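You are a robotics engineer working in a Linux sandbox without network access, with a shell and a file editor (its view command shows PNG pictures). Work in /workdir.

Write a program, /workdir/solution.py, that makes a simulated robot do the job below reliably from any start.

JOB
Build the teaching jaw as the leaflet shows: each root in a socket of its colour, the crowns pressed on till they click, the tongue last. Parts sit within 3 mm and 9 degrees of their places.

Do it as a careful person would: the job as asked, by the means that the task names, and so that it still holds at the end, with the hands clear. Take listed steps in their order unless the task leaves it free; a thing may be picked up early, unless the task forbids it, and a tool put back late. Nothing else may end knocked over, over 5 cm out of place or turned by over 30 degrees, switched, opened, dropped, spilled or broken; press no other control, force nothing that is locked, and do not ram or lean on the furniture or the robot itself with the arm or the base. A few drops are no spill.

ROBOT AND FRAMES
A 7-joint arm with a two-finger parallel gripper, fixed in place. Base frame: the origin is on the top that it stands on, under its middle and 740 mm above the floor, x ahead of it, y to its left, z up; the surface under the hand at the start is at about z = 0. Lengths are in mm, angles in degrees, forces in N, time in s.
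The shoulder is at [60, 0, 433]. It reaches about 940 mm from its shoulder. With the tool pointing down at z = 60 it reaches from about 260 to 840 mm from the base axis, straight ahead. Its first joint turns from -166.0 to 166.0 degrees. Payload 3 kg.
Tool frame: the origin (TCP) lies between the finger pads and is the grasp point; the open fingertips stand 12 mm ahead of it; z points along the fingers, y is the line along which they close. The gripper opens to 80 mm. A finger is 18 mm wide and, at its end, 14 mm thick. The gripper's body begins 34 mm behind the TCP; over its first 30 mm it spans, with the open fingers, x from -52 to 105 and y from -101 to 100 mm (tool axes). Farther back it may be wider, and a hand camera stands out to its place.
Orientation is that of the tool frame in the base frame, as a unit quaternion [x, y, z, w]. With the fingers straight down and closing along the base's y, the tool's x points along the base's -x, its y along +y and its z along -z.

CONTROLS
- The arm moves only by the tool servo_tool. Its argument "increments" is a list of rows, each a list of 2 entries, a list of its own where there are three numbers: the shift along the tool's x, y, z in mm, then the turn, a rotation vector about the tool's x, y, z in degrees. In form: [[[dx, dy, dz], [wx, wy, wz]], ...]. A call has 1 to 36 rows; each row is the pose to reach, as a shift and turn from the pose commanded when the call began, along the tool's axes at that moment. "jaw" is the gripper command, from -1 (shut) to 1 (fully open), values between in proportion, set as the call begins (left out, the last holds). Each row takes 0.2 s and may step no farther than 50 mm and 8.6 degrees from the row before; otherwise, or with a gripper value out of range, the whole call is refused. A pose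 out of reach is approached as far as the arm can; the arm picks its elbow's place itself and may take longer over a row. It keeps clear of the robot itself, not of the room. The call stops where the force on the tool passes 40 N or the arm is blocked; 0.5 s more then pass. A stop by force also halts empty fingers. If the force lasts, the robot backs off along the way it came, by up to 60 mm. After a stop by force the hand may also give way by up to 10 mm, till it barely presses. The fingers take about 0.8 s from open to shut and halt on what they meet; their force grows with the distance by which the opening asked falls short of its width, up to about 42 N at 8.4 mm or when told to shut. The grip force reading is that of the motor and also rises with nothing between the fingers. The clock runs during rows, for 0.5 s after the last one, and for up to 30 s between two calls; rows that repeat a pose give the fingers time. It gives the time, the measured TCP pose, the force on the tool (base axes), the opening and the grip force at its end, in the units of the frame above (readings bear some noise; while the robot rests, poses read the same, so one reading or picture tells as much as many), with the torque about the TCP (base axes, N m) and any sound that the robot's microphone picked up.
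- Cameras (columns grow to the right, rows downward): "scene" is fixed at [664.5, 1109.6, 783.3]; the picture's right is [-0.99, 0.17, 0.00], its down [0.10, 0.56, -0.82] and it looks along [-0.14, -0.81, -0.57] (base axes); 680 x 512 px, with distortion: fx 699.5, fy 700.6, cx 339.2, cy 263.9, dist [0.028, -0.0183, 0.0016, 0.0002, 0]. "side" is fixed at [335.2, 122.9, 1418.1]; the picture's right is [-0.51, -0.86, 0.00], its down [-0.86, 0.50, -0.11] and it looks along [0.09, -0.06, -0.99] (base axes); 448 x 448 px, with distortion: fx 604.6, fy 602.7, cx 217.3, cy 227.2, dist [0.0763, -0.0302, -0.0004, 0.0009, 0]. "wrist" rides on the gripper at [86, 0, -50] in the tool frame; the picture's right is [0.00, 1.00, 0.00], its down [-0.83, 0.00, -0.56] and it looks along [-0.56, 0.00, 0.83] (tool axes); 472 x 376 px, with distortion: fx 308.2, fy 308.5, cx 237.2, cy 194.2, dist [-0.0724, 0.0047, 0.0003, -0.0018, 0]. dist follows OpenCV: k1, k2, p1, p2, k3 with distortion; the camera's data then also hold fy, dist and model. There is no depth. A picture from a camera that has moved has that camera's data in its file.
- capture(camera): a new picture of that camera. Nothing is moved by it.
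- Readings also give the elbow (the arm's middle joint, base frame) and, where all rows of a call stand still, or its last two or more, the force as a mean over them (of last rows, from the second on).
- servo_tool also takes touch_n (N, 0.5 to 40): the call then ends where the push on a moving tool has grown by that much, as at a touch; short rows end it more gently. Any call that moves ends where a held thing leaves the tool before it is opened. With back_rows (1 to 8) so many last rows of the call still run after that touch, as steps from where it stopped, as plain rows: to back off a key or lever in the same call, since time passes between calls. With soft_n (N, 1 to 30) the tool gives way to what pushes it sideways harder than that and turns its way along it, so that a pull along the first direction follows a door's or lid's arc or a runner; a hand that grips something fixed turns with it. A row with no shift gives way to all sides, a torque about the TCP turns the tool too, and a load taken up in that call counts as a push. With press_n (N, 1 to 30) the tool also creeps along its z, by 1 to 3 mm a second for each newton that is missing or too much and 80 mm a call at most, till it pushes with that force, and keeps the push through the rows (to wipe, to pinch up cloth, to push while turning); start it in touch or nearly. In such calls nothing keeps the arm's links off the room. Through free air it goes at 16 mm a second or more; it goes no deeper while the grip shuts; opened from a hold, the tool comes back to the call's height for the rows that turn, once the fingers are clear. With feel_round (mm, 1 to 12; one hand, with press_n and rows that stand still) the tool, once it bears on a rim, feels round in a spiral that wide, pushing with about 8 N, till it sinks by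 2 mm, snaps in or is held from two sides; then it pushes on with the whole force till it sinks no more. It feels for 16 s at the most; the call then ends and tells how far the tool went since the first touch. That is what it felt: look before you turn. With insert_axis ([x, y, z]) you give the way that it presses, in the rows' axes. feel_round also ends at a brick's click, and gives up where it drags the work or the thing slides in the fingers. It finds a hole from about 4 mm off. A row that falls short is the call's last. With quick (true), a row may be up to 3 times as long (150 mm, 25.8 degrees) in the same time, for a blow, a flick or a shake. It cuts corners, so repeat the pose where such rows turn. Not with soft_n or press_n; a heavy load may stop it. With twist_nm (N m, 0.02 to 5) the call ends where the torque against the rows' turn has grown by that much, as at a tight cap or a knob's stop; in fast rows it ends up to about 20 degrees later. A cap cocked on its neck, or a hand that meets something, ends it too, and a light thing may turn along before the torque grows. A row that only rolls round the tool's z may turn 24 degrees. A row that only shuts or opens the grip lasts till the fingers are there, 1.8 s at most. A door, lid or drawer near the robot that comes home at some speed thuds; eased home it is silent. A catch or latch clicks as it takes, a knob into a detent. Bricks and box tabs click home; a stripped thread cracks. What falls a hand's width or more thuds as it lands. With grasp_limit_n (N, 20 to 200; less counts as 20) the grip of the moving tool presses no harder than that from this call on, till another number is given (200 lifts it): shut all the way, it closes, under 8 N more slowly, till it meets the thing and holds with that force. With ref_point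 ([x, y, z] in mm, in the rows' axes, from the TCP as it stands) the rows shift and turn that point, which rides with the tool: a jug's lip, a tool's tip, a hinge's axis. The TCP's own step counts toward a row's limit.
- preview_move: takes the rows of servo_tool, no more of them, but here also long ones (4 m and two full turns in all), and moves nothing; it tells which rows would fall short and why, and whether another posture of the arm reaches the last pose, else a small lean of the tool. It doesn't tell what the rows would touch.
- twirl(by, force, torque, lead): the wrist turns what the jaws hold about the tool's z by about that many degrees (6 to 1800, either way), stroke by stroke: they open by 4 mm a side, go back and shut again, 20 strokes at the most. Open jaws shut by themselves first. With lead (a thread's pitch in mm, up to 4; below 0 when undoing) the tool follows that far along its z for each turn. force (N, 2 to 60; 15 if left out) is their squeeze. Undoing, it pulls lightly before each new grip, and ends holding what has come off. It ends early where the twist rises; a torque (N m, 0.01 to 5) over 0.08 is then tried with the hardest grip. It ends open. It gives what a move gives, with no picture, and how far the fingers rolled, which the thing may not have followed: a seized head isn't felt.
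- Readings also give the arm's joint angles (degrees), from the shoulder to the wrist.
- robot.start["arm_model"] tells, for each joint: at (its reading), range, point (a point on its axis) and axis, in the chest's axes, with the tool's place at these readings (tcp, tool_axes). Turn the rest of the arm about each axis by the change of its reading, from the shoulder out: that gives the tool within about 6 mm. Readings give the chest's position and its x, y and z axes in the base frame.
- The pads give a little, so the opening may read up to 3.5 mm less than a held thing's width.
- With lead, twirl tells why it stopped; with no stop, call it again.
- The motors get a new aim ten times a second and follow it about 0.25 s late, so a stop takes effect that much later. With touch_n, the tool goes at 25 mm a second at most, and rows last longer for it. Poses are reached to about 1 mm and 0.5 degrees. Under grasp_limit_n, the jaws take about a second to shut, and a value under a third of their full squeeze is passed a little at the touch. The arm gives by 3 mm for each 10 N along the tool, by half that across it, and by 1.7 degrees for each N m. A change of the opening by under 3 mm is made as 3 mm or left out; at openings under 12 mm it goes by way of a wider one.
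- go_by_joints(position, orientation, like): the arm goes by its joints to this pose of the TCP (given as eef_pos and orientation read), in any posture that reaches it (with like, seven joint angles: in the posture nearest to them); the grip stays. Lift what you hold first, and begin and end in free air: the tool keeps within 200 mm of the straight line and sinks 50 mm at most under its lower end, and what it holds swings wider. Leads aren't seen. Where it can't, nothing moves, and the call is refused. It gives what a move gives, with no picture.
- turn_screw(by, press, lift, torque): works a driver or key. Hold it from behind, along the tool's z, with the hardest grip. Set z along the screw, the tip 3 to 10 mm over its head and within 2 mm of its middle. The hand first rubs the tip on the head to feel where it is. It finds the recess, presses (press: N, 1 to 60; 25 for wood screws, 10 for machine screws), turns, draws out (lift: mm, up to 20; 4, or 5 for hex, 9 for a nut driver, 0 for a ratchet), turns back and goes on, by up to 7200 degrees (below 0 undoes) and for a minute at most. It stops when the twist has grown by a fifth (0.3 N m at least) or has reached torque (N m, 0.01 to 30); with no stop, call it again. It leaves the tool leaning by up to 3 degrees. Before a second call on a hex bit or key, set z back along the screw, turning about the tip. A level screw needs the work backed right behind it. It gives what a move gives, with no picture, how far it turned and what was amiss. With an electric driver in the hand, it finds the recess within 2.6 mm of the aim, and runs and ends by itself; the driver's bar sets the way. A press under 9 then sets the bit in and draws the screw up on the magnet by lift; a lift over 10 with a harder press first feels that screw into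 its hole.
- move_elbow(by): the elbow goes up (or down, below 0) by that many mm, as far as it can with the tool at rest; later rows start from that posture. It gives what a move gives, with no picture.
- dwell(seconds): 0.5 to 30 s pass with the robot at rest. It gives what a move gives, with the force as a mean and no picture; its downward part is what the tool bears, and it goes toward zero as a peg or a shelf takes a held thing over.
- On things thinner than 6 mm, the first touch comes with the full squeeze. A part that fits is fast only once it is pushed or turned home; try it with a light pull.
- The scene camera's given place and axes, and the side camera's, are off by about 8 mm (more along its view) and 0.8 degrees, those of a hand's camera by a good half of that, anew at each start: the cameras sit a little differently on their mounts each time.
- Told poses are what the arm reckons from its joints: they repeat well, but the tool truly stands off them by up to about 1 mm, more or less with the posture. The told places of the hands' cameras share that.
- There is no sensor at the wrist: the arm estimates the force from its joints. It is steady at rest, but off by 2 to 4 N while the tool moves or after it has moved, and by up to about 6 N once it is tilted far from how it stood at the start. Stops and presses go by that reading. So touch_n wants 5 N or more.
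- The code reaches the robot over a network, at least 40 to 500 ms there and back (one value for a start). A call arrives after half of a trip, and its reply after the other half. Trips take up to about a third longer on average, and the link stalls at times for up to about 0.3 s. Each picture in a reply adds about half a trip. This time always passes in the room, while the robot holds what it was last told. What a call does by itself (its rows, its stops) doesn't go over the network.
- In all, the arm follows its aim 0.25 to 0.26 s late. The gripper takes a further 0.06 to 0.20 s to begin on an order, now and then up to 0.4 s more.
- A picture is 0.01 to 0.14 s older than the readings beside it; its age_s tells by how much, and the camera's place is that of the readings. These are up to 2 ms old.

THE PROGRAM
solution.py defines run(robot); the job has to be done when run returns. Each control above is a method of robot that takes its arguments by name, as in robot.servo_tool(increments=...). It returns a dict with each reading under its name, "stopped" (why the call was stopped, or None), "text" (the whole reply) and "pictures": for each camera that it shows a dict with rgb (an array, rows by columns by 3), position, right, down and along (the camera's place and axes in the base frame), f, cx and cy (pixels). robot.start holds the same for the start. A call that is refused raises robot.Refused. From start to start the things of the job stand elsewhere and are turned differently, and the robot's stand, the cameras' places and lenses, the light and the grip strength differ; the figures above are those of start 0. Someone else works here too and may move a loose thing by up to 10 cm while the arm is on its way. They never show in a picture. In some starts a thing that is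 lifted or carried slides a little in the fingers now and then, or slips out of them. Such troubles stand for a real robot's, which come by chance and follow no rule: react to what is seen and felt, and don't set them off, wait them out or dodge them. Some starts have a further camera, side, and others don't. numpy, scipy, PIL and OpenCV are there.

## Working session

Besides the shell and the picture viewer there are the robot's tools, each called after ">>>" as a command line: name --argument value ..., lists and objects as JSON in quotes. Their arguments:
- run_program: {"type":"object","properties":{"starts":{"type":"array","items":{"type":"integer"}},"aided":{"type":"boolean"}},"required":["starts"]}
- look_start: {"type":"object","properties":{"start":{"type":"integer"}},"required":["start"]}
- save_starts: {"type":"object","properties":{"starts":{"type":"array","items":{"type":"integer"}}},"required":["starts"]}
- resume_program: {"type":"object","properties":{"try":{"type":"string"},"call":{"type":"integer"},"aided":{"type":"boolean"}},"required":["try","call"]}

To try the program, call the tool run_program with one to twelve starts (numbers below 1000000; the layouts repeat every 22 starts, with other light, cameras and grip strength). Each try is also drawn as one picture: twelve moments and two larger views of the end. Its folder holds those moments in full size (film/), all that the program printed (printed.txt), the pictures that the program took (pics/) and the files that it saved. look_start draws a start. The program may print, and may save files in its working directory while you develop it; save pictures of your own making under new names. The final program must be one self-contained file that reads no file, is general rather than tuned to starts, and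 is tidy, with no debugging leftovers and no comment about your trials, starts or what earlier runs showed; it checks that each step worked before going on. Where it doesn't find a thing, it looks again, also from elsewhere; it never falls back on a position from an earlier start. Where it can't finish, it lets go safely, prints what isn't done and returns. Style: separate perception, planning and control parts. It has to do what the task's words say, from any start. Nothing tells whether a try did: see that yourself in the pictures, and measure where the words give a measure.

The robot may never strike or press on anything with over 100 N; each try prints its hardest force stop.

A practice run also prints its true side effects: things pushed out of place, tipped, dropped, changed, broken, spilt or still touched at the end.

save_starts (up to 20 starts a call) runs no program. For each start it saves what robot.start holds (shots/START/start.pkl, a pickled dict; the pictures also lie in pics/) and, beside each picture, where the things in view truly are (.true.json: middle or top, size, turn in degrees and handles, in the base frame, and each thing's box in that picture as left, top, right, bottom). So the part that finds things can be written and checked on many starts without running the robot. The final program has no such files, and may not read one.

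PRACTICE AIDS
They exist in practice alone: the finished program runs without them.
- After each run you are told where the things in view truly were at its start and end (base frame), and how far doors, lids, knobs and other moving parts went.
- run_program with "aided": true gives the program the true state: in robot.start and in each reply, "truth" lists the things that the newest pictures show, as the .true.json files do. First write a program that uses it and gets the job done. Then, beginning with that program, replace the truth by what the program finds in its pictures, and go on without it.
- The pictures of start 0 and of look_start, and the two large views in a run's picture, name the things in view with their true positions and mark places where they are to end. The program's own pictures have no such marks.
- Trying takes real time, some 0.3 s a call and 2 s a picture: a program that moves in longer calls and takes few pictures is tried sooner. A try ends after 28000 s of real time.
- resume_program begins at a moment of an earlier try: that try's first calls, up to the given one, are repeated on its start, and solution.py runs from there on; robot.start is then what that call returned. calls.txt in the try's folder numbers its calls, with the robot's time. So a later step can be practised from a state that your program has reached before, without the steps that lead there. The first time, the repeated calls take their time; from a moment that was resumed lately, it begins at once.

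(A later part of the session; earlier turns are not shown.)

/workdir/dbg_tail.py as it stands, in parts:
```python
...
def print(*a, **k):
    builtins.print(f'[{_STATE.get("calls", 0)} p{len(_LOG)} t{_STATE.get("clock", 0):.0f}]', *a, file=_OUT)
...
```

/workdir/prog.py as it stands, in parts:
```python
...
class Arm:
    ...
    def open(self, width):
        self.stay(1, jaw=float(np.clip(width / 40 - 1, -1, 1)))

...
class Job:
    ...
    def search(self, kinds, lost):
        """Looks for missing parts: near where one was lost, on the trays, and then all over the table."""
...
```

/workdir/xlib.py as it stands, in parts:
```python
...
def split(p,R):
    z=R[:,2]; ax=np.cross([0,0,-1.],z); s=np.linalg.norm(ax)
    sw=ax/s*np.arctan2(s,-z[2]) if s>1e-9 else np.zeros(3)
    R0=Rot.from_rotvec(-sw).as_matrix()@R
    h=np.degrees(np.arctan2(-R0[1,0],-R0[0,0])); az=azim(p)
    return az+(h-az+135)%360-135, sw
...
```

>>> run_program --starts '[46,48,51,53,54,55,56,57,58,59,60,61]' --aided true

```text
start 46: the program ran to its end; ended at 1802 s after 714 calls; force stops 0; side effects: none; picture: runs/022_start46/film.png
truly, at the start (base frame, mm): teaching jaw middle [445.0, 178.0, 22.0], turned -135.0 degrees; model incisor middle [311.0, 105.0, 25.0], turned 9.0 degrees; model incisor middle [279.0, 75.0, 29.0], turned -44.0 degrees; model canine middle [706.0, 351.0, 27.0], turned 43.0 degrees; model premolar middle [408.0, 386.0, 25.0], turned -109.0 degrees; model premolar middle [277.0, 229.0, 25.0], turned 113.0 degrees; model molar stump middle [762.0, 320.0, 20.0], turned 142.0 degrees; model molar middle [369.0, -77.0, 24.0], turned -143.0 degrees; model wisdom tooth middle [275.0, 294.0, 23.0], turned 144.0 degrees; model incisor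 middle [241.0, 36.0, 29.0], turned 46.0 degrees; model incisor middle [405.0, -31.0, 25.0], turned -122.0 degrees; model canine middle [318.0, -147.0, 27.0], turned -97.0 degrees; model premolar middle [330.0, 316.0, 25.0], turned -146.0 degrees; model premolar stump middle [316.0, 39.0, 24.0], turned -134.0 degrees; model molar middle [791.0, 405.0, 24.0], turned -148.0 degrees; model implant middle [676.0, 391.0, 20.0], turned -133.0 degrees
truly, at the end (base frame, mm): teaching jaw middle [445.0, 178.0, 22.0], turned -135.0 degrees; model incisor middle [365.0, 217.0, 43.0], turned -111.0 degrees; model incisor middle [405.0, 257.0, 43.0], turned -159.0 degrees; model canine middle [425.0, 261.0, 45.0], turned -180.0 degrees; model premolar middle [364.0, 175.0, 43.0], turned 103.0 degrees; model premolar middle [448.0, 258.0, 43.0], turned 166.0 degrees; model molar stump middle [495.0, 238.0, 38.0], turned 151.0 degrees; model molar middle [384.0, 127.0, 42.0], turned 119.0 degrees; model wisdom tooth middle [551.0, 203.0, 41.0], turned 145.0 degrees; model incisor middle [388.0, 248.0, 43.0], turned -143.0 degrees; model incisor middle [375.0, 234.0, 43.0], turned -129.0 degrees; model canine middle [361.0, 197.0, 45.0], turned -92.0 degrees; model premolar middle [469.0, 251.0, 43.0], turned 157.0 degrees; model premolar stump middle [372.0, 153.0, 38.0], turned -68.0 degrees; model molar middle [524.0, 221.0, 42.0], turned -33.0 degrees; model implant middle [402.0, 98.0, 38.0], turned 123.0 degrees
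cpu 490 filled 20 [('SETBACK', 1), ('JAM', 0), ('NOT HOME', 0), ('THUMB', 0), ('survey', 1)]

start 48: the program ran to its end; ended at 3302 s after 1555 calls; force stops 0; side effects: none; picture: runs/022_start48/film.png
truly, at the start (base frame, mm): teaching jaw middle [428.0, -2.0, 22.0], turned -132.0 degrees; model incisor middle [181.0, -108.0, 29.0], turned -136.0 degrees; model incisor middle [221.0, 101.0, 25.0], turned 34.0 degrees; model canine middle [615.0, 258.0, 27.0], turned 178.0 degrees; model premolar middle [727.0, 74.0, 25.0], turned 62.0 degrees; model premolar middle [203.0, 49.0, 25.0], turned -150.0 degrees; model molar stump middle [632.0, 33.0, 20.0], turned -148.0 degrees; model molar middle [345.0, -251.0, 24.0], turned 43.0 degrees; model wisdom tooth middle [707.0, 152.0, 23.0], turned 164.0 degrees; model incisor middle [240.0, 70.0, 25.0], turned 153.0 degrees; model incisor middle [245.0, -285.0, 25.0], turned 61.0 degrees; model canine middle [391.0, -357.0, 27.0], turned 15.0 degrees; model premolar middle [455.0, 322.0, 25.0], turned -153.0 degrees; model premolar stump middle [391.0, -180.0, 20.0], turned 27.0 degrees; model molar middle [443.0, 231.0, 24.0], turned -112.0 degrees; model implant middle [348.0, 143.0, 20.0], turned 90.0 degrees
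truly, at the end (base frame, mm): teaching jaw middle [428.0, -2.0, 22.0], turned -132.0 degrees; model incisor middle [369.0, 66.0, 43.0], turned -140.0 degrees; model incisor middle [356.0, 52.0, 43.0], turned -125.0 degrees; model canine middle [405.0, 81.0, 45.0], turned -176.0 degrees; model premolar middle [348.0, -8.0, 43.0], turned -73.0 degrees; model premolar middle [427.0, 79.0, 43.0], turned 169.0 degrees; model molar stump middle [476.0, 62.0, 38.0], turned 154.0 degrees; model molar middle [506.0, 45.0, 42.0], turned 150.0 degrees; model wisdom tooth middle [534.0, 28.0, 41.0], turned 148.0 degrees; model incisor middle [385.0, 76.0, 43.0], turned -158.0 degrees; model incisor middle [347.0, 35.0, 43.0], turned -108.0 degrees; model canine middle [344.0, 14.0, 45.0], turned -89.0 degrees; model premolar middle [450.0, 73.0, 43.0], turned 160.0 degrees; model premolar stump middle [356.0, -29.0, 38.0], turned 115.0 degrees; model molar middle [370.0, -55.0, 42.0], turned 121.0 degrees; model implant middle [389.0, -83.0, 38.0], turned -54.0 degrees
^^^^^^^^^^^^^^^^^^^^^^^^^
  File "solution.py", line 2386, in g
    if o['clock'] > 3300 and not _STATE.get('aborted'): _STATE['aborted'] = 1; raise KeyError('DEV ABORT')
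                                                                               ^^^^^^^^^^^^^^^^^^^^^^^^^^^
KeyError: 'DEV ABORT'

cpu 1141 filled 17 [('SETBACK', 0), ('JAM', 0), ('NOT HOME', 2), ('THUMB', 0), ('survey', 4)]

start 51: the program ran to its end; ended at 1761 s after 691 calls; force stops 0; side effects: none; picture: runs/022_start51/film.png
truly, at the start (base frame, mm): teaching jaw middle [480.0, 71.0, 22.0], turned -135.0 degrees; model incisor middle [255.0, -38.0, 29.0], turned -135.0 degrees; model incisor middle [361.0, -11.0, 25.0], turned 65.0 degrees; model canine middle [801.0, 154.0, 27.0], turned 163.0 degrees; model premolar middle [767.0, 183.0, 25.0], turned 62.0 degrees; model premolar middle [293.0, 0.0, 29.0], turned 135.0 degrees; model molar stump middle [769.0, 116.0, 20.0], turned 92.0 degrees; model molar middle [335.0, -220.0, 24.0], turned -4.0 degrees; model wisdom tooth middle [687.0, 365.0, 23.0], turned -17.0 degrees; model incisor middle [291.0, -75.0, 29.0], turned 45.0 degrees; model incisor middle [233.0, 75.0, 25.0], turned 145.0 degrees; model canine middle [403.0, -110.0, 31.0], turned -135.0 degrees; model premolar middle [858.0, 68.0, 25.0], turned -98.0 degrees; model premolar stump middle [362.0, 268.0, 20.0], turned 86.0 degrees; model molar middle [750.0, 311.0, 24.0], turned -40.0 degrees; model implant middle [554.0, 357.0, 20.0], turned 58.0 degrees
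truly, at the end (base frame, mm): teaching jaw middle [480.0, 71.0, 22.0], turned -135.0 degrees; model incisor middle [401.0, 111.0, 43.0], turned -111.0 degrees; model incisor middle [440.0, 151.0, 43.0], turned -159.0 degrees; model canine middle [396.0, 91.0, 45.0], turned -92.0 degrees; model premolar middle [505.0, 145.0, 43.0], turned 157.0 degrees; model premolar middle [483.0, 152.0, 43.0], turned 166.0 degrees; model molar stump middle [530.0, 133.0, 38.0], turned 151.0 degrees; model molar middle [419.0, 21.0, 42.0], turned 119.0 degrees; model wisdom tooth middle [586.0, 97.0, 41.0], turned -35.0 degrees; model incisor middle [410.0, 128.0, 43.0], turned -128.0 degrees; model incisor middle [424.0, 142.0, 43.0], turned -142.0 degrees; model canine middle [460.0, 155.0, 45.0], turned -178.0 degrees; model premolar middle [399.0, 69.0, 43.0], turned 103.0 degrees; model premolar stump middle [407.0, 47.0, 38.0], turned 113.0 degrees; model molar middle [560.0, 115.0, 42.0], turned -33.0 degrees; model implant middle [437.0, -9.0, 38.0], turned -57.0 degrees
cpu 547 filled 20 [('SETBACK', 1), ('JAM', 0), ('NOT HOME', 0), ('THUMB', 0), ('survey', 1)]

start 53: the program ran to its end; ended at 2016 s after 853 calls; force stops 0; side effects: none; picture: runs/022_start53/film.png
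truly, at the start (base frame, mm): teaching jaw middle [480.0, 72.0, 22.0], turned -135.0 degrees; model incisor middle [255.0, -38.0, 29.0], turned -135.0 degrees; model incisor middle [411.0, -68.0, 25.0], turned -111.0 degrees; model canine middle [298.0, 112.0, 27.0], turned -160.0 degrees; model premolar middle [868.0, 47.0, 25.0], turned 38.0 degrees; model premolar middle [293.0, 0.0, 29.0], turned 135.0 degrees; model molar stump middle [789.0, 367.0, 20.0], turned 169.0 degrees; model molar middle [449.0, -136.0, 24.0], turned 55.0 degrees; model wisdom tooth middle [604.0, 437.0, 23.0], turned 92.0 degrees; model incisor middle [411.0, -165.0, 25.0], turned -20.0 degrees; model incisor middle [191.0, -234.0, 25.0], turned -10.0 degrees; model canine middle [378.0, -243.0, 27.0], turned 10.0 degrees; model premolar middle [374.0, 176.0, 25.0], turned 37.0 degrees; model premolar stump middle [282.0, 200.0, 20.0], turned -130.0 degrees; model molar middle [786.0, 173.0, 24.0], turned 152.0 degrees; model implant middle [718.0, 360.0, 20.0], turned 7.0 degrees
truly, at the end (base frame, mm): teaching jaw middle [480.0, 72.0, 22.0], turned -135.0 degrees; model incisor middle [424.0, 141.0, 43.0], turned -142.0 degrees; model incisor middle [400.0, 112.0, 43.0], turned -111.0 degrees; model canine middle [460.0, 155.0, 45.0], turned -179.0 degrees; model premolar middle [399.0, 69.0, 43.0], turned 104.0 degrees; model premolar middle [483.0, 152.0, 43.0], turned 166.0 degrees; model molar stump middle [530.0, 132.0, 38.0], turned 151.0 degrees; model molar middle [419.0, 21.0, 42.0], turned 118.0 degrees; model wisdom tooth middle [587.0, 97.0, 41.0], turned 145.0 degrees; model incisor middle [410.0, 128.0, 43.0], turned -129.0 degrees; model incisor middle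 [440.0, 151.0, 43.0], turned -159.0 degrees; model canine middle [397.0, 91.0, 45.0], turned -92.0 degrees; model premolar middle [505.0, 145.0, 43.0], turned -23.0 degrees; model premolar stump middle [407.0, 47.0, 38.0], turned 113.0 degrees; model molar middle [560.0, 115.0, 42.0], turned -33.0 degrees; model implant middle [437.0, -8.0, 38.0], turned -57.0 degrees
cpu 932 filled 20 [('SETBACK', 1), ('JAM', 0), ('NOT HOME', 0), ('THUMB', 0), ('survey', 2)]

start 54: the program ran to its end; ended at 1692 s after 807 calls; force stops 1, the hardest at 62 N; side effects: none; picture: runs/022_start54/film.png
truly, at the start (base frame, mm): teaching jaw middle [479.0, 70.0, 22.0], turned -136.0 degrees; model incisor middle [469.0, -144.0, 25.0], turned 51.0 degrees; model incisor middle [318.0, -18.0, 29.0], turned -49.0 degrees; model canine middle [500.0, 405.0, 27.0], turned -101.0 degrees; model premolar middle [709.0, 319.0, 25.0], turned -155.0 degrees; model premolar middle [284.0, 22.0, 29.0], turned 131.0 degrees; model molar stump middle [276.0, 136.0, 20.0], turned -104.0 degrees; model molar middle [345.0, -132.0, 28.0], turned -49.0 degrees; model wisdom tooth middle [464.0, 329.0, 23.0], turned 16.0 degrees; model incisor middle [426.0, -254.0, 25.0], turned -61.0 degrees; model incisor middle [304.0, -333.0, 25.0], turned -63.0 degrees; model canine middle [373.0, -293.0, 27.0], turned 77.0 degrees; model premolar middle [807.0, 376.0, 25.0], turned 77.0 degrees; model premolar stump middle [427.0, 270.0, 20.0], turned -73.0 degrees; model molar middle [765.0, 284.0, 24.0], turned 42.0 degrees; model implant middle [643.0, 343.0, 20.0], turned 143.0 degrees
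truly, at the end (base frame, mm): teaching jaw middle [479.0, 70.0, 22.0], turned -136.0 degrees; model incisor middle [441.0, 151.0, 43.0], turned -160.0 degrees; model incisor middle [400.0, 112.0, 43.0], turned -112.0 degrees; model canine middle [396.0, 91.0, 45.0], turned -93.0 degrees; model premolar middle [505.0, 143.0, 43.0], turned 155.0 degrees; model premolar middle [484.0, 151.0, 43.0], turned 165.0 degrees; model molar stump middle [531.0, 130.0, 38.0], turned -30.0 degrees; model molar middle [560.0, 112.0, 42.0], turned -34.0 degrees; model wisdom tooth middle [586.0, 93.0, 41.0], turned -36.0 degrees; model incisor middle [411.0, 128.0, 43.0], turned -128.0 degrees; model incisor middle [424.0, 141.0, 43.0], turned -142.0 degrees; model canine middle [461.0, 154.0, 45.0], turned 178.0 degrees; model premolar middle [398.0, 69.0, 43.0], turned -77.0 degrees; model premolar stump middle [405.0, 47.0, 38.0], turned -68.0 degrees; model molar middle [417.0, 21.0, 42.0], turned -62.0 degrees; model implant middle [434.0, -9.0, 38.0], turned 121.0 degrees
cpu 497 filled 20 [('SETBACK', 3), ('JAM', 0), ('NOT HOME', 0), ('THUMB', 0), ('survey', 1)]

start 55: the program ran to its end; ended at 3304 s after 1195 calls; force stops 0; side effects: none; picture: runs/022_start55/film.png
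truly, at the start (base frame, mm): teaching jaw middle [483.0, 82.0, 22.0], turned -133.0 degrees; model incisor middle [269.0, 71.0, 25.0], turned -7.0 degrees; model incisor middle [302.0, 115.0, 25.0], turned -40.0 degrees; model canine middle [415.0, 318.0, 27.0], turned -73.0 degrees; model premolar middle [620.0, 323.0, 25.0], turned -138.0 degrees; model premolar middle [277.0, 7.0, 29.0], turned 133.0 degrees; model molar stump middle [338.0, 257.0, 20.0], turned 153.0 degrees; model molar middle [325.0, -276.0, 24.0], turned -125.0 degrees; model wisdom tooth middle [883.0, 225.0, 23.0], turned 57.0 degrees; model incisor middle [425.0, -163.0, 25.0], turned -149.0 degrees; model incisor middle [459.0, -109.0, 25.0], turned 161.0 degrees; model canine middle [451.0, -258.0, 27.0], turned -146.0 degrees; model premolar middle [398.0, 237.0, 25.0], turned -167.0 degrees; model premolar stump middle [348.0, -69.0, 24.0], turned -137.0 degrees; model molar middle [551.0, 384.0, 24.0], turned 126.0 degrees; model implant middle [791.0, 222.0, 20.0], turned -36.0 degrees
truly, at the end (base frame, mm): teaching jaw middle [483.0, 82.0, 22.0], turned -133.0 degrees; model incisor middle [440.0, 160.0, 43.0], turned -157.0 degrees; model incisor middle [402.0, 119.0, 43.0], turned -109.0 degrees; model canine middle [460.0, 165.0, 45.0], turned -176.0 degrees; model premolar middle [505.0, 157.0, 43.0], turned 159.0 degrees; model premolar middle [402.0, 76.0, 43.0], turned -74.0 degrees; model molar stump middle [531.0, 144.0, 38.0], turned 154.0 degrees; model molar middle [424.0, 30.0, 42.0], turned -59.0 degrees; model wisdom tooth middle [926.0, 286.0, 12.0], turned 48.0 degrees; model incisor middle [411.0, 136.0, 43.0], turned -124.0 degrees; model incisor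 middle [424.0, 150.0, 43.0], turned -140.0 degrees; model canine middle [399.0, 99.0, 45.0], turned -89.0 degrees; model premolar middle [483.0, 163.0, 43.0], turned 168.0 degrees; model premolar stump middle [411.0, 55.0, 38.0], turned 115.0 degrees; model molar middle [561.0, 128.0, 42.0], turned 149.0 degrees; model implant middle [443.0, 1.0, 38.0], turned -55.0 degrees
^^^^^^^^^^^^^^^^^^^^^^^^^
  File "solution.py", line 2386, in g
    if o['clock'] > 3300 and not _STATE.get('aborted'): _STATE['aborted'] = 1; raise KeyError('DEV ABORT')
                                                                               ^^^^^^^^^^^^^^^^^^^^^^^^^^^
KeyError: 'DEV ABORT'

cpu 2695 filled 15 [('SETBACK', 9), ('JAM', 0), ('NOT HOME', 0), ('THUMB', 0), ('survey', 2)]

start 56: the program ran to its end; ended at 1434 s after 696 calls; force stops 0; side effects: none; picture: runs/022_start56/film.png
truly, at the start (base frame, mm): teaching jaw middle [485.0, 60.0, 22.0], turned -135.0 degrees; model incisor middle [325.0, 233.0, 25.0], turned -13.0 degrees; model incisor middle [276.0, 19.0, 27.0], turned 146.0 degrees; model canine middle [821.0, 208.0, 27.0], turned 96.0 degrees; model premolar middle [784.0, 170.0, 25.0], turned 167.0 degrees; model premolar middle [451.0, -265.0, 25.0], turned -52.0 degrees; model molar stump middle [686.0, 449.0, 20.0], turned 39.0 degrees; model molar middle [349.0, -120.0, 28.0], turned -43.0 degrees; model wisdom tooth middle [530.0, 437.0, 23.0], turned -17.0 degrees; model incisor middle [381.0, -178.0, 25.0], turned 169.0 degrees; model incisor middle [282.0, -106.0, 25.0], turned -36.0 degrees; model canine middle [238.0, -209.0, 27.0], turned 170.0 degrees; model premolar middle [396.0, 278.0, 25.0], turned 51.0 degrees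; model premolar stump middle [348.0, -45.0, 24.0], turned -133.0 degrees; model molar middle [678.0, 107.0, 24.0], turned -66.0 degrees; model implant middle [719.0, 252.0, 20.0], turned 134.0 degrees
truly, at the end (base frame, mm): teaching jaw middle [485.0, 60.0, 22.0], turned -135.0 degrees; model incisor middle [445.0, 139.0, 43.0], turned -159.0 degrees; model incisor middle [405.0, 100.0, 43.0], turned -112.0 degrees; model canine middle [401.0, 80.0, 45.0], turned -92.0 degrees; model premolar middle [487.0, 141.0, 43.0], turned 166.0 degrees; model premolar middle [404.0, 57.0, 43.0], turned 104.0 degrees; model molar stump middle [535.0, 120.0, 38.0], turned -29.0 degrees; model molar middle [424.0, 9.0, 42.0], turned -62.0 degrees; model wisdom tooth middle [460.0, -47.0, 41.0], turned -55.0 degrees; model incisor middle [415.0, 116.0, 43.0], turned -127.0 degrees; model incisor middle [428.0, 130.0, 43.0], turned -142.0 degrees; model canine middle [465.0, 143.0, 45.0], turned -179.0 degrees; model premolar middle [509.0, 133.0, 43.0], turned -23.0 degrees; model premolar stump middle [411.0, 35.0, 38.0], turned 113.0 degrees; model molar middle [565.0, 103.0, 42.0], turned -33.0 degrees; model implant middle [442.0, -20.0, 38.0], turned 123.0 degrees
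cpu 386 filled 20 [('SETBACK', 0), ('JAM', 0), ('NOT HOME', 0), ('THUMB', 0), ('survey', 1)]

start 57: the program ran to its end; ended at 2789 s after 1205 calls; force stops 0; side effects: none; picture: runs/022_start57/film.png
truly, at the start (base frame, mm): teaching jaw middle [460.0, 253.0, 22.0], turned -132.0 degrees; model incisor middle [249.0, 276.0, 25.0], turned -93.0 degrees; model incisor middle [294.0, 140.0, 29.0], turned -45.0 degrees; model canine middle [729.0, 498.0, 27.0], turned -48.0 degrees; model premolar middle [763.0, 352.0, 25.0], turned 35.0 degrees; model premolar middle [388.0, -59.0, 25.0], turned -176.0 degrees; model molar stump middle [255.0, 344.0, 20.0], turned 99.0 degrees; model molar middle [267.0, -105.0, 24.0], turned -34.0 degrees; model wisdom tooth middle [832.0, 357.0, 23.0], turned -124.0 degrees; model incisor middle [368.0, 65.0, 29.0], turned 56.0 degrees; model incisor middle [293.0, 65.0, 29.0], turned 135.0 degrees; model canine middle [204.0, 253.0, 27.0], turned 168.0 degrees; model premolar middle [750.0, 303.0, 25.0], turned -147.0 degrees; model premolar stump middle [392.0, 12.0, 20.0], turned 121.0 degrees; model molar middle [376.0, 455.0, 24.0], turned 159.0 degrees; model implant middle [654.0, 284.0, 20.0], turned -145.0 degrees
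truly, at the end (base frame, mm): teaching jaw middle [460.0, 253.0, 22.0], turned -132.0 degrees; model incisor middle [379.0, 288.0, 43.0], turned -107.0 degrees; model incisor middle [416.0, 330.0, 43.0], turned -159.0 degrees; model canine middle [376.0, 267.0, 45.0], turned -88.0 degrees; model premolar middle [380.0, 245.0, 43.0], turned 107.0 degrees; model premolar middle [481.0, 327.0, 43.0], turned 162.0 degrees; model molar stump middle [507.0, 316.0, 38.0], turned -25.0 degrees; model molar middle [538.0, 300.0, 42.0], turned -30.0 degrees; model wisdom tooth middle [565.0, 284.0, 41.0], turned -31.0 degrees; model incisor middle [400.0, 319.0, 43.0], turned -140.0 degrees; model incisor middle [387.0, 305.0, 43.0], turned -124.0 degrees; model canine middle [436.0, 335.0, 45.0], turned -175.0 degrees; model premolar middle [459.0, 334.0, 43.0], turned -11.0 degrees; model premolar stump middle [389.0, 224.0, 38.0], turned 116.0 degrees; model molar middle [403.0, 199.0, 42.0], turned 122.0 degrees; model implant middle [422.0, 170.0, 38.0], turned 126.0 degrees
cpu 1390 filled 20 [('SETBACK', 9), ('JAM', 0), ('NOT HOME', 0), ('THUMB', 1), ('survey', 1)]

start 58: the program ran to its end; ended at 1189 s after 642 calls; force stops 0; side effects: none; picture: runs/022_start58/film.png
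truly, at the start (base frame, mm): teaching jaw middle [409.0, 142.0, 22.0], turned -135.0 degrees; model incisor middle [318.0, 26.0, 25.0], turned -167.0 degrees; model incisor middle [235.0, 252.0, 25.0], turned -82.0 degrees; model canine middle [591.0, 294.0, 31.0], turned 49.0 degrees; model premolar middle [725.0, 242.0, 25.0], turned 180.0 degrees; model premolar middle [345.0, 296.0, 25.0], turned 45.0 degrees; model molar stump middle [298.0, 318.0, 20.0], turned 93.0 degrees; model molar middle [324.0, -123.0, 24.0], turned -54.0 degrees; model wisdom tooth middle [741.0, 437.0, 23.0], turned 57.0 degrees; model incisor middle [267.0, 278.0, 25.0], turned 156.0 degrees; model incisor middle [257.0, -41.0, 29.0], turned 135.0 degrees; model canine middle [332.0, -40.0, 31.0], turned -135.0 degrees; model premolar middle [638.0, 343.0, 25.0], turned -158.0 degrees; model premolar stump middle [366.0, -75.0, 20.0], turned -18.0 degrees; model molar middle [677.0, 377.0, 24.0], turned 140.0 degrees; model implant middle [423.0, 340.0, 11.0], turned -62.0 degrees
truly, at the end (base frame, mm): teaching jaw middle [409.0, 142.0, 22.0], turned -135.0 degrees; model incisor middle [353.0, 212.0, 43.0], turned -142.0 degrees; model incisor middle [330.0, 182.0, 43.0], turned -111.0 degrees; model canine middle [326.0, 162.0, 45.0], turned -93.0 degrees; model premolar middle [329.0, 139.0, 43.0], turned 104.0 degrees; model premolar middle [412.0, 223.0, 43.0], turned -14.0 degrees; model molar stump middle [460.0, 203.0, 38.0], turned 151.0 degrees; model molar middle [489.0, 185.0, 42.0], turned -33.0 degrees; model wisdom tooth middle [516.0, 167.0, 41.0], turned 145.0 degrees; model incisor middle [369.0, 222.0, 43.0], turned -159.0 degrees; model incisor middle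 [339.0, 199.0, 43.0], turned -126.0 degrees; model canine middle [389.0, 226.0, 45.0], turned -179.0 degrees; model premolar middle [434.0, 216.0, 43.0], turned 157.0 degrees; model premolar stump middle [336.0, 118.0, 38.0], turned 112.0 degrees; model molar middle [348.0, 92.0, 42.0], turned 118.0 degrees; model implant middle [367.0, 63.0, 38.0], turned -57.0 degrees
cpu 404 filled 20 [('SETBACK', 1), ('JAM', 0), ('NOT HOME', 0), ('THUMB', 0), ('survey', 1)]

start 59: the program ran to its end; ended at 1360 s after 723 calls; force stops 0; side effects: none; picture: runs/022_start59/film.png
truly, at the start (base frame, mm): teaching jaw middle [486.0, 60.0, 22.0], turned -136.0 degrees; model incisor middle [211.0, 14.0, 29.0], turned -133.0 degrees; model incisor middle [375.0, -125.0, 25.0], turned -170.0 degrees; model canine middle [601.0, 157.0, 27.0], turned -19.0 degrees; model premolar middle [817.0, 128.0, 25.0], turned -19.0 degrees; model premolar middle [395.0, 194.0, 25.0], turned -88.0 degrees; model molar stump middle [635.0, 359.0, 20.0], turned -88.0 degrees; model molar middle [367.0, -279.0, 24.0], turned -135.0 degrees; model wisdom tooth middle [805.0, 382.0, 23.0], turned 135.0 degrees; model incisor middle [287.0, 222.0, 25.0], turned -60.0 degrees; model incisor middle [301.0, 132.0, 25.0], turned -172.0 degrees; model canine middle [362.0, -54.0, 31.0], turned -133.0 degrees; model premolar middle [488.0, 302.0, 25.0], turned 83.0 degrees; model premolar stump middle [431.0, -145.0, 20.0], turned 20.0 degrees; model molar middle [702.0, 462.0, 24.0], turned -6.0 degrees; model implant middle [665.0, 297.0, 20.0], turned 84.0 degrees
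truly, at the end (base frame, mm): teaching jaw middle [486.0, 60.0, 22.0], turned -136.0 degrees; model incisor middle [431.0, 131.0, 43.0], turned -144.0 degrees; model incisor middle [417.0, 118.0, 43.0], turned -129.0 degrees; model canine middle [468.0, 144.0, 45.0], turned -180.0 degrees; model premolar middle [405.0, 59.0, 43.0], turned -78.0 degrees; model premolar middle [512.0, 132.0, 43.0], turned -24.0 degrees; model molar stump middle [538.0, 119.0, 38.0], turned -30.0 degrees; model molar middle [567.0, 101.0, 42.0], turned -34.0 degrees; model wisdom tooth middle [593.0, 82.0, 41.0], turned -37.0 degrees; model incisor middle [407.0, 102.0, 43.0], turned -113.0 degrees; model incisor middle [448.0, 140.0, 43.0], turned -161.0 degrees; model canine middle [403.0, 82.0, 45.0], turned -92.0 degrees; model premolar middle [491.0, 141.0, 43.0], turned -16.0 degrees; model premolar stump middle [412.0, 37.0, 38.0], turned -69.0 degrees; model molar middle [424.0, 11.0, 42.0], turned -63.0 degrees; model implant middle [441.0, -19.0, 38.0], turned 121.0 degrees
cpu 390 filled 20 [('SETBACK', 1), ('JAM', 0), ('NOT HOME', 0), ('THUMB', 0), ('survey', 1)]

start 60: the program ran to its end; ended at 1872 s after 819 calls; force stops 1, the hardest at 79 N; side effects: none; picture: runs/022_start60/film.png
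truly, at the start (base frame, mm): teaching jaw middle [289.0, 290.0, 22.0], turned -90.0 degrees; model incisor middle [418.0, 131.0, 25.0], turned -18.0 degrees; model incisor middle [233.0, 139.0, 25.0], turned -99.0 degrees; model canine middle [95.0, 434.0, 27.0], turned -63.0 degrees; model premolar middle [478.0, 676.0, 25.0], turned -144.0 degrees; model premolar middle [474.0, 61.0, 25.0], turned -32.0 degrees; model molar stump middle [415.0, 561.0, 20.0], turned -94.0 degrees; model molar middle [363.0, 53.0, 28.0], turned 0.0 degrees; model wisdom tooth middle [272.0, 656.0, 23.0], turned -39.0 degrees; model incisor middle [62.0, 292.0, 25.0], turned -120.0 degrees; model incisor middle [141.0, 273.0, 25.0], turned -87.0 degrees; model canine middle [363.0, 107.0, 31.0], turned -90.0 degrees; model premolar middle [245.0, 515.0, 29.0], turned -2.0 degrees; model premolar stump middle [426.0, 34.0, 20.0], turned -57.0 degrees; model molar middle [411.0, 489.0, 24.0], turned 9.0 degrees; model implant middle [140.0, 686.0, 20.0], turned 134.0 degrees
truly, at the end (base frame, mm): teaching jaw middle [289.0, 290.0, 22.0], turned -90.0 degrees; model incisor middle [199.0, 281.0, 43.0], turned -82.0 degrees; model incisor middle [205.0, 262.0, 43.0], turned -66.0 degrees; model canine middle [216.0, 336.0, 45.0], turned -133.0 degrees; model premolar middle [234.0, 349.0, 43.0], turned -150.0 degrees; model premolar middle [234.0, 231.0, 43.0], turned 149.0 degrees; model molar stump middle [281.0, 369.0, 38.0], turned -163.0 degrees; model molar middle [315.0, 377.0, 42.0], turned 12.0 degrees; model wisdom tooth middle [347.0, 383.0, 41.0], turned 10.0 degrees; model incisor middle [199.0, 299.0, 43.0], turned -98.0 degrees; model incisor middle [204.0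, 318.0, 43.0], turned -114.0 degrees; model canine middle [216.0, 245.0, 45.0], turned -46.0 degrees; model premolar middle [254.0, 359.0, 43.0], turned 22.0 degrees; model premolar stump middle [254.0, 221.0, 38.0], turned -22.0 degrees; model molar middle [282.0, 211.0, 42.0], turned 164.0 degrees; model implant middle [315.0, 203.0, 38.0], turned 168.0 degrees
cpu 766 filled 20 [('SETBACK', 3), ('JAM', 0), ('NOT HOME', 0), ('THUMB', 0), ('survey', 1)]

start 61: the program ran to its end; ended at 1399 s after 701 calls; force stops 0; side effects: none; picture: runs/022_start61/film.png
truly, at the start (base frame, mm): teaching jaw middle [490.0, 76.0, 22.0], turned -139.0 degrees; model incisor middle [329.0, 201.0, 25.0], turned -151.0 degrees; model incisor middle [426.0, -85.0, 25.0], turned 174.0 degrees; model canine middle [855.0, 304.0, 27.0], turned -62.0 degrees; model premolar middle [830.0, 83.0, 25.0], turned 44.0 degrees; model premolar middle [293.0, 0.0, 29.0], turned 135.0 degrees; model molar stump middle [757.0, 164.0, 20.0], turned 49.0 degrees; model molar middle [441.0, -136.0, 24.0], turned -130.0 degrees; model wisdom tooth middle [433.0, 275.0, 23.0], turned 118.0 degrees; model incisor middle [383.0, -212.0, 25.0], turned -84.0 degrees; model incisor middle [400.0, 204.0, 25.0], turned 14.0 degrees; model canine middle [282.0, 166.0, 27.0], turned -178.0 degrees; model premolar middle [485.0, 331.0, 25.0], turned 87.0 degrees; model premolar stump middle [366.0, -73.0, 24.0], turned -135.0 degrees; model molar middle [731.0, 259.0, 24.0], turned 150.0 degrees; model implant middle [776.0, 116.0, 20.0], turned 17.0 degrees
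truly, at the end (base frame, mm): teaching jaw middle [490.0, 76.0, 22.0], turned -139.0 degrees; model incisor middle [456.0, 159.0, 43.0], turned -162.0 degrees; model incisor middle [439.0, 151.0, 43.0], turned -147.0 degrees; model canine middle [408.0, 103.0, 45.0], turned -96.0 degrees; model premolar middle [409.0, 80.0, 43.0], turned -80.0 degrees; model premolar middle [520.0, 148.0, 43.0], turned -26.0 degrees; model molar stump middle [545.0, 133.0, 38.0], turned 147.0 degrees; model molar middle [426.0, 30.0, 42.0], turned -66.0 degrees; model wisdom tooth middle [457.0, -28.0, 41.0], turned -58.0 degrees; model incisor middle [425.0, 138.0, 43.0], turned -134.0 degrees; model incisor middle [414.0, 122.0, 43.0], turned -115.0 degrees; model canine middle [477.0, 161.0, 45.0], turned 177.0 degrees; model premolar middle [499.0, 157.0, 43.0], turned -19.0 degrees; model premolar stump middle [415.0, 57.0, 38.0], turned 108.0 degrees; model molar middle [573.0, 113.0, 42.0], turned 143.0 degrees; model implant middle [441.0, 0.0, 38.0], turned -62.0 degrees
cpu 459 filled 20 [('SETBACK', 1), ('JAM', 0), ('NOT HOME', 0), ('THUMB', 0), ('survey', 1)]
```

```bash
cd /workdir; grep -E "survey|NOT HOME|SETBACK|search|about|seating (impl|.*stump)" runs/022_start48/out.txt | cut -c1-200 | awk 'NR<=22 || /survey|NOT HOME|seating/' | head -60
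```

```text
[54 p27 t80] survey [] ['leaflet', 'tray', 'tray', 'glove box', 'jar'] 0.40
[416 p116 t832]    seating premolar stump 0 0.68 0.65 n44 proud 0.8 [0.4 0.2 0.2]
[439 p122 t875]    seating implant 0 0.58 0.67 n61 proud -0.1 [ 0.1  2.3 -0.3]
[462 p128 t926]    seating molar stump 0 0.78 0.57 n72 proud 0.8 [ 0.6  0.  -0.5]
[474 p134 t947]    seating molar stump 0 0.61 0.45 n297 proud 0.1 [-0.9  0.8 -0.2]
[474 p134 t947]    seating premolar stump 0 0.53 0.65 n207 proud 0.2 [ 0.2 -0.4 -0.5]
[474 p134 t947]    seating implant 0 0.39 0.57 n258 proud -0.2 [0.2 0.3 1. ]
[574 p158 t1134] NOT HOME steel crown 0
[574 p158 t1134]    seating premolar stump 0 0.30 0.10 n199 proud -0.2 [-1.4 -0.1 -0.5]
[574 p158 t1134] NOT HOME premolar stump 0
[628 p184 t1229] survey [('premolar stump', 1)] ['leaflet', 'tray', 'tray', 'glove box', 'jar'] 0.43
[640 p190 t1276]    seating premolar stump 0 0.24 0.06 n339 proud 17.1 [0.4 0.2 0.2]
[648 p194 t1292]    about [357. -29.  18.] [0]
[657 p198 t1320]    search [430.  -3.  20.] [0]
[666 p202 t1341]    search [ 323. -121.   20.] [0]
[674 p206 t1359]    search [312. 105.  20.] [0]
[682 p210 t1375]    search [204. -14.  20.] [0]
[693 p214 t1404]    search [ 549. -111.   20.] [0]
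[704 p218 t1423]    search [ 441. -229.   20.] [0]
[714 p222 t1444]    search [ 255. -146.    8.] [0]
[722 p226 t1468]    search [556. 152.   8.] [0]
[730 p230 t1495]    search [538. 115.  20.] [0]
[1052 p370 t2165] survey [('premolar stump', 1), ('steel crown', 1)] ['leaflet', 'tray', 'tray', 'glove box', 'jar'] 0.43
[1461 p548 t3055] survey [('premolar stump', 1)] ['leaflet', 'tray', 'tray', 'glove box', 'jar'] 0.43
```

```bash
cd /workdir && grep -n -E "wisdom|SETBACK|DRAG|survey|leeway|STOPPED|NO ROUTE" runs/022_start55/out.txt | grep -v seating | cut -c1-230 | head -50
```

```text
1:[55 p27 t98] survey [] ['leaflet', 'tray', 'tray', 'glove box', 'jar'] 0.41
115:[335 p96 t754] wisdom tooth [791.9 144.7  22.1] yaw -143 tilt 0 lean0 askew0 roll0 w27.7+9 tcp[-0.  0. 39.] tools 0->0 cost1.1 seat1 z18
123:[362 p102 t809] SETBACK the wisdom tooth isn't where it was
127:[377 p109 t854]    leeway 4
128:[377 p109 t854]    leeway 8
129:[377 p109 t854]    leeway 14
130:[377 p109 t854] SETBACK there is no way to take the wisdom tooth
132:[384 p112 t893]    leeway 4
133:[384 p112 t893]    leeway 8
134:[384 p112 t893]    leeway 14
135:[384 p112 t893] SETBACK there is no way to take the wisdom tooth
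137:[391 p115 t932]    leeway 4
138:[391 p115 t932]    leeway 8
139:[391 p115 t932]    leeway 14
140:[391 p115 t932] SETBACK there is no way to take the wisdom tooth
142:[398 p118 t970]    leeway 4
143:[398 p118 t970]    leeway 8
144:[398 p118 t970]    leeway 14
145:[398 p118 t970] SETBACK there is no way to take the wisdom tooth
212:[750 p264 t2037]    leeway 4
213:[750 p264 t2037]    leeway 8
214:[750 p264 t2037]    leeway 14
215:[750 p264 t2037] SETBACK there is no way to take the wisdom tooth
217:[757 p267 t2076]    leeway 4
218:[757 p267 t2076]    leeway 8
219:[757 p267 t2076]    leeway 14
220:[757 p267 t2076] SETBACK there is no way to take the wisdom tooth
222:[764 p270 t2115]    leeway 4
223:[764 p270 t2115]    leeway 8
224:[764 p270 t2115]    leeway 14
225:[764 p270 t2115] SETBACK there is no way to take the wisdom tooth
227:[771 p273 t2153]    leeway 4
228:[771 p273 t2153]    leeway 8
229:[771 p273 t2153]    leeway 14
230:[771 p273 t2153] SETBACK there is no way to take the wisdom tooth
278:[907 p323 t2468] survey [('wisdom tooth', 1)] ['leaflet', 'tray', 'tray', 'glove box', 'jar'] 0.44
337:[1195 p439 t3304] Not done: 1 x wisdom tooth not fitted.
```

```bash
cd /workdir && for s in 46 51 53 54 57 58 59 60 61; do echo "== $s"; grep -E "SETBACK|DRAG|survey \[\(|leeway|STOPPED|NO ROUTE|THUMB" runs/022_start$s/out.txt | cut -c1-200 | head -20; done; grep -h "passed its limit" runs/022_start{54,60}/calls2.txt | cut -c1-300
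```

```text
== 46
[568 p155 t1482] SETBACK the steel crown slipped out of the fingers
== 51
[190 p61 t521] SETBACK the canine slipped out of the fingers
== 53
[54 p27 t89] survey [('incisor', 1)] ['leaflet', 'tray', 'tray', 'glove box', 'jar'] 0.41
[187 p89 t514] survey [('incisor', 1)] ['leaflet', 'tray', 'tray', 'glove box', 'jar'] 0.42
[513 p179 t1349] SETBACK the fingers didn't close on the molar
== 54
[442 p126 t930] SETBACK the molar stump slipped out of the fingers
[572 p165 t1223] SETBACK the gold crown slipped out of the fingers
[652 p184 t1391] SETBACK the gold crown slipped out of the fingers
== 57
[54 p27 t76] survey [('molar', 1)] ['leaflet', 'tray', 'tray', 'glove box', 'jar'] 0.37
[546 p170 t1344] SETBACK the fingers didn't close on the implant
[566 p177 t1401] SETBACK what looks like the implant may be something else
[574 p180 t1418] SETBACK the implant isn't where it was
[589 p187 t1496] SETBACK the implant isn't where it was
[627 p200 t1603] SETBACK the implant isn't where it was
[644 p207 t1654] SETBACK what looks like the implant may be something else
[698 p230 t1764] SETBACK the implant isn't where it was
[789 p264 t1952] SETBACK the hand met something on its way down to the implant
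[894 p303 t2158]    NO ROUTE [ 104.5   11.6    6.6  143.1   10.3   52.1 -167. ] [ 162.   10.   15.  159.  -29.   39. -186.]
[914 p310 t2202]    leeway 4
[914 p310 t2202]    leeway 8
[922 p311 t2242] SETBACK the hand met something on its way down to the implant
[1062 p339 t2511]    THUMB True [ 1.2 -0.2  1.2]
== 58
[449 p125 t840] SETBACK the molar stump isn't where it was
== 59
[355 p102 t690] SETBACK the wisdom tooth has been moved
== 60
[242 p73 t531] SETBACK the premolar slipped out of the fingers
[289 p94 t666] SETBACK the premolar isn't where it was
[426 p134 t1038] SETBACK the molar isn't where it was
== 61
[389 p113 t786] SETBACK the wisdom tooth isn't where it was
748 servo_tool [[0, 0, 0], [0, 0, 0]] {'press_n': 30, 'insert_axis': [0.01738247237378513, -0.004660517955290216, 0.9998380514996227]} -> t1566.6 [531.1, 130.1, 54.7] F[-3.7, -1.2, 4.5] gap29.2 gf23.0 stopped in row 5: the force on the tool passed its limit at 62 N (the readi snap q[17.1, 38.6, -1.1
763 servo_tool [[0, 0, 0], [0, 0, 0]] {'press_n': 30, 'insert_axis': [0.003954710764290842, 0.0005958057673198537, 0.9999920026071502]} -> t1767.0 [281.3, 368.8, 55.0] F[1.6, 0.4, 1.6] gap29.0 gf27.7 stopped in row 5: the force on the tool passed its limit at 79 N (the readi snap q[59.6, 35.2, -0.4,
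```

```bash
cd /workdir && grep -h -B12 -A2 "passed its limit" runs/022_start{54,60}/calls2.txt | cut -c1-260 | sed 's/q\[.*//' | sed "s/'insert_axis': \[[^]]*\]//" ; grep -h "passed its limit" runs/022_start{54,60}/calls.txt | cut -c1-600
```

```text
735 servo_tool [[0, 0, 0], [0, 0, 0]] {'jaw': -1, 'grasp_limit_n': 36} -> t1544.8 [550.7, 425.1, 15.1] F[-1.8, 0.2, 2.2] gap29.2 gf22.9 - None 
736 servo_tool [[0.0, 0.0, -29.4], [0.0, 0.0, 0.0]] {} -> t1546.1 [550.9, 424.7, 43.8] F[-1.4, 0.5, 0.0] gap29.2 gf22.9 - None 
737 servo_tool [[-0.4, 0.6, -58.7], [0.2, -0.1, -0.2]] {} -> t1547.9 [550.3, 425.3, 102.8] F[-1.3, -0.4, 0.6] gap29.2 gf23.1 - None 
738 go_by_joints [529.8 129.5 102.7] {} -> t1551.8 [529.8, 129.3, 102.4] F[-1.2, 0.9, -0.4] gap29.2 gf23.0 - None 
740 servo_tool [[0.6, 0.5, -5.6], [-0.0, -0.9, 0.6]] {} -> t1553.2 [529.8, 130.4, 108.3] F[-0.3, 0.7, 0.3] gap29.2 gf22.3 - None 
741 servo_tool [[0.7, -0.3, 42.9], [0.1, 0.0, -0.0]] {'touch_n': 12} -> t1556.0 [529.1, 129.7, 65.4] F[-1.2, 0.5, 1.1] gap29.2 gf22.9 - None 
742 servo_tool [[0.0, 0.2, 5.5], [0.1, 0.0, -0.0]] {'touch_n': 12} -> t1557.9 [530.2, 130.2, 62.5] F[-2.8, 0.8, 9.6] gap29.2 gf23.4 - None 
743 servo_tool [[0, 0, 0], [0, 0, 0]] {'jaw': -1, 'grasp_limit_n': 200} -> t1558.9 [530.3, 130.2, 62.5] F[-2.4, 1.0, 9.4] gap29.2 gf23.4 - None 
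744 servo_tool [[0, 0, 0], [0, 0, 0]] {'press_n': 18, } -> t1560.7 [530.7, 130.4, 61.8] F[-3.8, 0.6, 16.6] gap29.2 gf22.7 - None 
745 servo_tool [[-0.1, 0.0, -5.0], [0.0, 0.0, 0.0]] {} -> t1561.8 [529.7, 130.1, 62.3] F[-0.9, 0.8, 5.3] gap29.2 gf23.0 - None 
746 servo_tool [[0, 0, 0], [0, 0, 0]] {'press_n': 24, } -> t1563.6 [531.2, 130.3, 57.6] F[-4.8, -1.9, 19.2] gap29.0 gf22.9 - None 
747 servo_tool [[-0.1, 0.0, -5.8], [0.0, 0.0, 0.0]] {} -> t1564.9 [530.5, 130.1, 57.8] F[-0.2, 0.0, 6.8] gap29.0 gf23.0 - None 
748 servo_tool [[0, 0, 0], [0, 0, 0]] {'press_n': 30, } -> t1566.6 [531.1, 130.1, 54.7] F[-3.7, -1.2, 4.5] gap29.2 gf23.0 stopped in row 5: the force on the tool passed its limit at
749 servo_tool [[0, 0, 0], [0, 0, 0]] {} -> t1567.8 [531.0, 130.1, 54.7] F[-2.8, -0.7, 1.7] gap29.2 gf22.9 - None 
750 servo_tool [[0, 0, 0], [0, 0, 0]] {'jaw': -0.04499999999999993} -> t1569.0 [531.1, 130.1, 54.7] F[-2.4, -0.5, 1.2] gap38.2 gf0.1 - None 
--
750 servo_tool [[0, 0, 0], [0, 0, 0]] {'jaw': -1, 'grasp_limit_n': 36} -> t1747.0 [149.4, 650.0, 14.8] F[0.6, 2.0, 2.0] gap29.0 gf27.2 - None 
751 servo_tool [[0.0, -0.0, -29.7], [0.0, 0.0, 0.0]] {} -> t1748.3 [149.5, 649.7, 44.5] F[2.0, 0.3, 1.6] gap29.0 gf26.6 - None 
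752 servo_tool [[-0.1, 0.1, -58.3], [-0.1, -0.1, -0.2]] {} -> t1750.0 [150.3, 650.2, 102.5] F[2.3, 1.2, 0.3] gap29.0 gf26.7 - None 
753 go_by_joints [281.  367.8 102.7] {} -> t1752.4 [281.2, 367.9, 103.4] F[1.8, 1.1, -0.7] gap29.0 gf26.6 - None 
755 servo_tool [[0.8, 0.5, -5.2], [-0.0, -0.1, -0.0]] {} -> t1753.6 [280.2, 368.3, 107.7] F[1.5, 0.9, 0.1] gap29.0 gf26.9 - None 
756 servo_tool [[0.1, -0.1, 42.8], [0.0, -0.0, -0.1]] {'touch_n': 12} -> t1756.3 [280.2, 368.1, 65.7] F[1.8, 2.0, 1.9] gap29.0 gf27.2 - None 
757 servo_tool [[0.0, -0.0, 5.7], [0.0, -0.0, -0.1]] {'touch_n': 12} -> t1758.2 [280.4, 368.7, 62.2] F[2.1, 1.9, 9.3] gap29.0 gf26.4 - None 
758 servo_tool [[0, 0, 0], [0, 0, 0]] {'jaw': -1, 'grasp_limit_n': 200} -> t1759.1 [280.4, 368.7, 62.2] F[2.0, 1.9, 9.2] gap29.0 gf27.3 - None 
759 servo_tool [[0, 0, 0], [0, 0, 0]] {'press_n': 18, } -> t1760.8 [281.1, 369.0, 61.3] F[1.9, -0.2, 17.3] gap29.0 gf27.1 - None 
760 servo_tool [[-0.0, 0.0, -5.2], [0.0, 0.0, 0.0]] {} -> t1762.1 [280.6, 368.8, 61.9] F[2.6, 2.7, 4.8] gap29.0 gf27.1 - None 
761 servo_tool [[0, 0, 0], [0, 0, 0]] {'press_n': 24, } -> t1763.8 [281.2, 369.1, 57.4] F[1.1, -1.8, 19.6] gap28.8 gf27.1 - None 
762 servo_tool [[-0.0, -0.0, -5.9], [0.0, 0.0, 0.0]] {} -> t1765.1 [280.8, 368.7, 57.9] F[2.7, 2.0, 6.1] gap28.8 gf27.1 - None 
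763 servo_tool [[0, 0, 0], [0, 0, 0]] {'press_n': 30, } -> t1767.0 [281.3, 368.8, 55.0] F[1.6, 0.4, 1.6] gap29.0 gf27.7 stopped in row 5: the force on the tool passed its limit at 
764 servo_tool [[0, 0, 0], [0, 0, 0]] {} -> t1768.1 [281.2, 368.8, 54.6] F[1.0, -0.1, 2.0] gap29.0 gf26.6 - None 
765 servo_tool [[0, 0, 0], [0, 0, 0]] {'jaw': -0.050000000000000044} -> t1769.2 [281.2, 368.8, 54.6] F[1.1, 0.3, 1.4] gap37.9 gf0.1 - None 
```

```bash
cd /workdir && for d in runs/01[4-9]_* runs/02*; do grep -H "passed its limit" $d/calls2.txt 2>/dev/null | sed "s/'insert_axis': \[[^]]*\]//" | sed 's/q\[.*//' | cut -c1-260; done | head -30; echo; python - <<'EOF'
import glob,re,collections
c=collections.Counter()
for f in sorted(glob.glob('runs/01[5-9]_*/calls2.txt')+glob.glob('runs/02[12]_*/calls2.txt')):
    for l in open(f):
        if ' snap ' in l or ' click ' in l:
            m=re.search(r"'press_n': (\d+)",l)
            c[(m.group(1) if m else 'feel', 'feel_round' in l, 'limit' in l.split('->')[1])]+=1
print(c)
EOF
```

```text
runs/014_start12/calls2.txt:1283 servo_tool [[0, 0, 0], [0, 0, 0]] {'press_n': 28, } -> t2888.9 [545.9, 115.5, 57.1] F[0.3, 0.6, 2.5] gap28.9 gf29.1 stopped in row 6: the force on the tool passed its limit at 40 N (the readings are from after the stop); the co
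runs/014_start19/calls2.txt:117 servo_tool [[12.8, -0.6, 69.0], [0.1, -0.0, 0.1]] {'touch_n': 12} -> t244.9 [418.2, 192.6, 56.9] F[0.3, -0.9, 0.0] gap15.6 gf26.2 stopped in row 16: the force on the tool passed its limit at 40 N (the readings are from after the
runs/014_start19/calls2.txt:168 servo_tool [[0, 0, 0], [0, 0, 0]] {'jaw': -0.2825} -> t332.0 [453.9, 206.7, 55.4] F[-0.8, -0.1, 0.1] gap28.9 gf0.1 stopped in row 1: the force on the tool passed its limit at 40 N (the readings are from after the stop); the comm
runs/014_start20/calls2.txt:686 servo_tool [[0, 0, 0], [0, 0, 0]] {'press_n': 28, } -> t1550.3 [466.1, 216.5, 56.3] F[-2.3, -0.5, 0.1] gap29.0 gf27.4 stopped in row 5: the force on the tool passed its limit at 41 N (the readings are from after the stop); the c
runs/014_start20/calls2.txt:714 servo_tool [[37.1, 0.1, 79.8], [-0.1, -0.0, 0.0]] {'touch_n': 12} -> t1612.1 [207.0, -105.3, 15.5] F[-0.3, -2.0, 0.0] gap60.0 gf0.1 stopped in row 19: the force on the tool passed its limit at 40 N (the readings are from after t
runs/014_start5/calls2.txt:544 servo_tool [[1.2, 0.5, 70.1], [-0.1, -0.0, -0.1]] {'touch_n': 12} -> t1077.1 [408.9, 42.4, 58.5] F[0.4, 1.1, 1.0] gap13.1 gf28.4 stopped in row 16: the force on the tool passed its limit at 40 N (the readings are from after the s
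runs/014_start5/calls2.txt:619 servo_tool [[34.4, -0.3, 61.1], [0.0, 0.1, 0.1]] {'touch_n': 12} -> t1215.5 [536.7, 124.9, 61.4] F[0.7, 1.2, 0.8] gap17.1 gf29.7 stopped in row 16: the force on the tool passed its limit at 40 N (the readings are from after the s
runs/015_start22/calls2.txt:646 servo_tool [[0, 0, 0], [0, 0, 0]] {'press_n': 18, } -> t1117.2 [351.9, 35.3, 79.2] F[1.0, -1.0, 4.2] gap0.0 gf0.0 stopped in row 5: the force on the tool passed its limit at 44 N (the readi snap 
runs/017_start25/calls2.txt:123 servo_tool [[-22.2, 26.8, -3.9], [0.0, 0.0, 0.0]] {'press_n': 10, } -> t328.7 [299.4, 166.0, 31.8] F[-1.0, -1.4, 2.2] gap0.0 gf0.0 stopped in row 7: the force on the tool passed its limit at 52 N (the readi None 
runs/018_start31/calls2.txt:582 servo_tool [[0, 0, 0], [0, 0, 0]] {'jaw': -1, 'grasp_limit_n': 36} -> t1150.6 [633.8, 150.1, 30.4] F[1.4, -1.2, 4.6] gap20.0 gf0.9 stopped in row 1: the force on the tool passed its limit at 40 N (the readi None 
runs/018_start31/calls2.txt:718 servo_tool [[-9.2, 12.9, 80.6], [-0.0, -0.1, 0.0]] {'touch_n': 12} -> t1452.9 [496.2, 204.8, 49.2] F[1.5, 0.0, 1.4] gap22.0 gf0.0 stopped in row 17: the force on the tool passed its limit at 40 N (the read None 
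runs/018_start38/calls2.txt:497 servo_tool [[0.1, -0.3, 70.0], [0.0, -0.0, 0.1]] {'touch_n': 12} -> t1036.9 [314.9, 203.1, 72.2] F[0.3, 0.3, 0.2] gap11.9 gf31.8 stopped in row 14: the force on the tool passed its limit at 40 N (the read None 
runs/018_start42/calls2.txt:496 servo_tool [[48.6, 19.8, 73.8], [0.0, -0.1, -0.0]] {'touch_n': 12} -> t982.0 [255.2, -64.6, 30.8] F[0.7, -0.4, -1.7] gap28.9 gf0.0 stopped in row 20: the force on the tool passed its limit at 40 N (the read None 
runs/018_start42/calls2.txt:498 servo_tool [[0, 0, 0], [0, 0, 0]] {'jaw': -1, 'grasp_limit_n': 36} -> t984.0 [255.4, -67.0, 32.7] F[-1.4, -3.8, 8.9] gap9.9 gf0.0 stopped in row 1: the force on the tool passed its limit at 101 N (the read None 
runs/019_start42/calls2.txt:696 servo_tool [[0, 0, 0], [0, 0, 0]] {'press_n': 22, } -> t1288.2 [435.3, 137.0, 45.8] F[-1.6, -0.4, 0.6] gap48.3 gf38.1 stopped in row 4: the force on the tool passed its limit at 40 N (the readi None 
runs/022_start54/calls2.txt:748 servo_tool [[0, 0, 0], [0, 0, 0]] {'press_n': 30, } -> t1566.6 [531.1, 130.1, 54.7] F[-3.7, -1.2, 4.5] gap29.2 gf23.0 stopped in row 5: the force on the tool passed its limit at 62 N (the readi snap 
runs/022_start60/calls2.txt:763 servo_tool [[0, 0, 0], [0, 0, 0]] {'press_n': 30, } -> t1767.0 [281.3, 368.8, 55.0] F[1.6, 0.4, 1.6] gap29.0 gf27.7 stopped in row 5: the force on the tool passed its limit at 79 N (the readi snap 

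Counter({('18', False, False): 50, ('24', False, False): 35, ('feel', False, False): 29, ('30', False, False): 7, ('12', True, False): 5, ('30', False, True): 2, ('18', False, True): 1})
```

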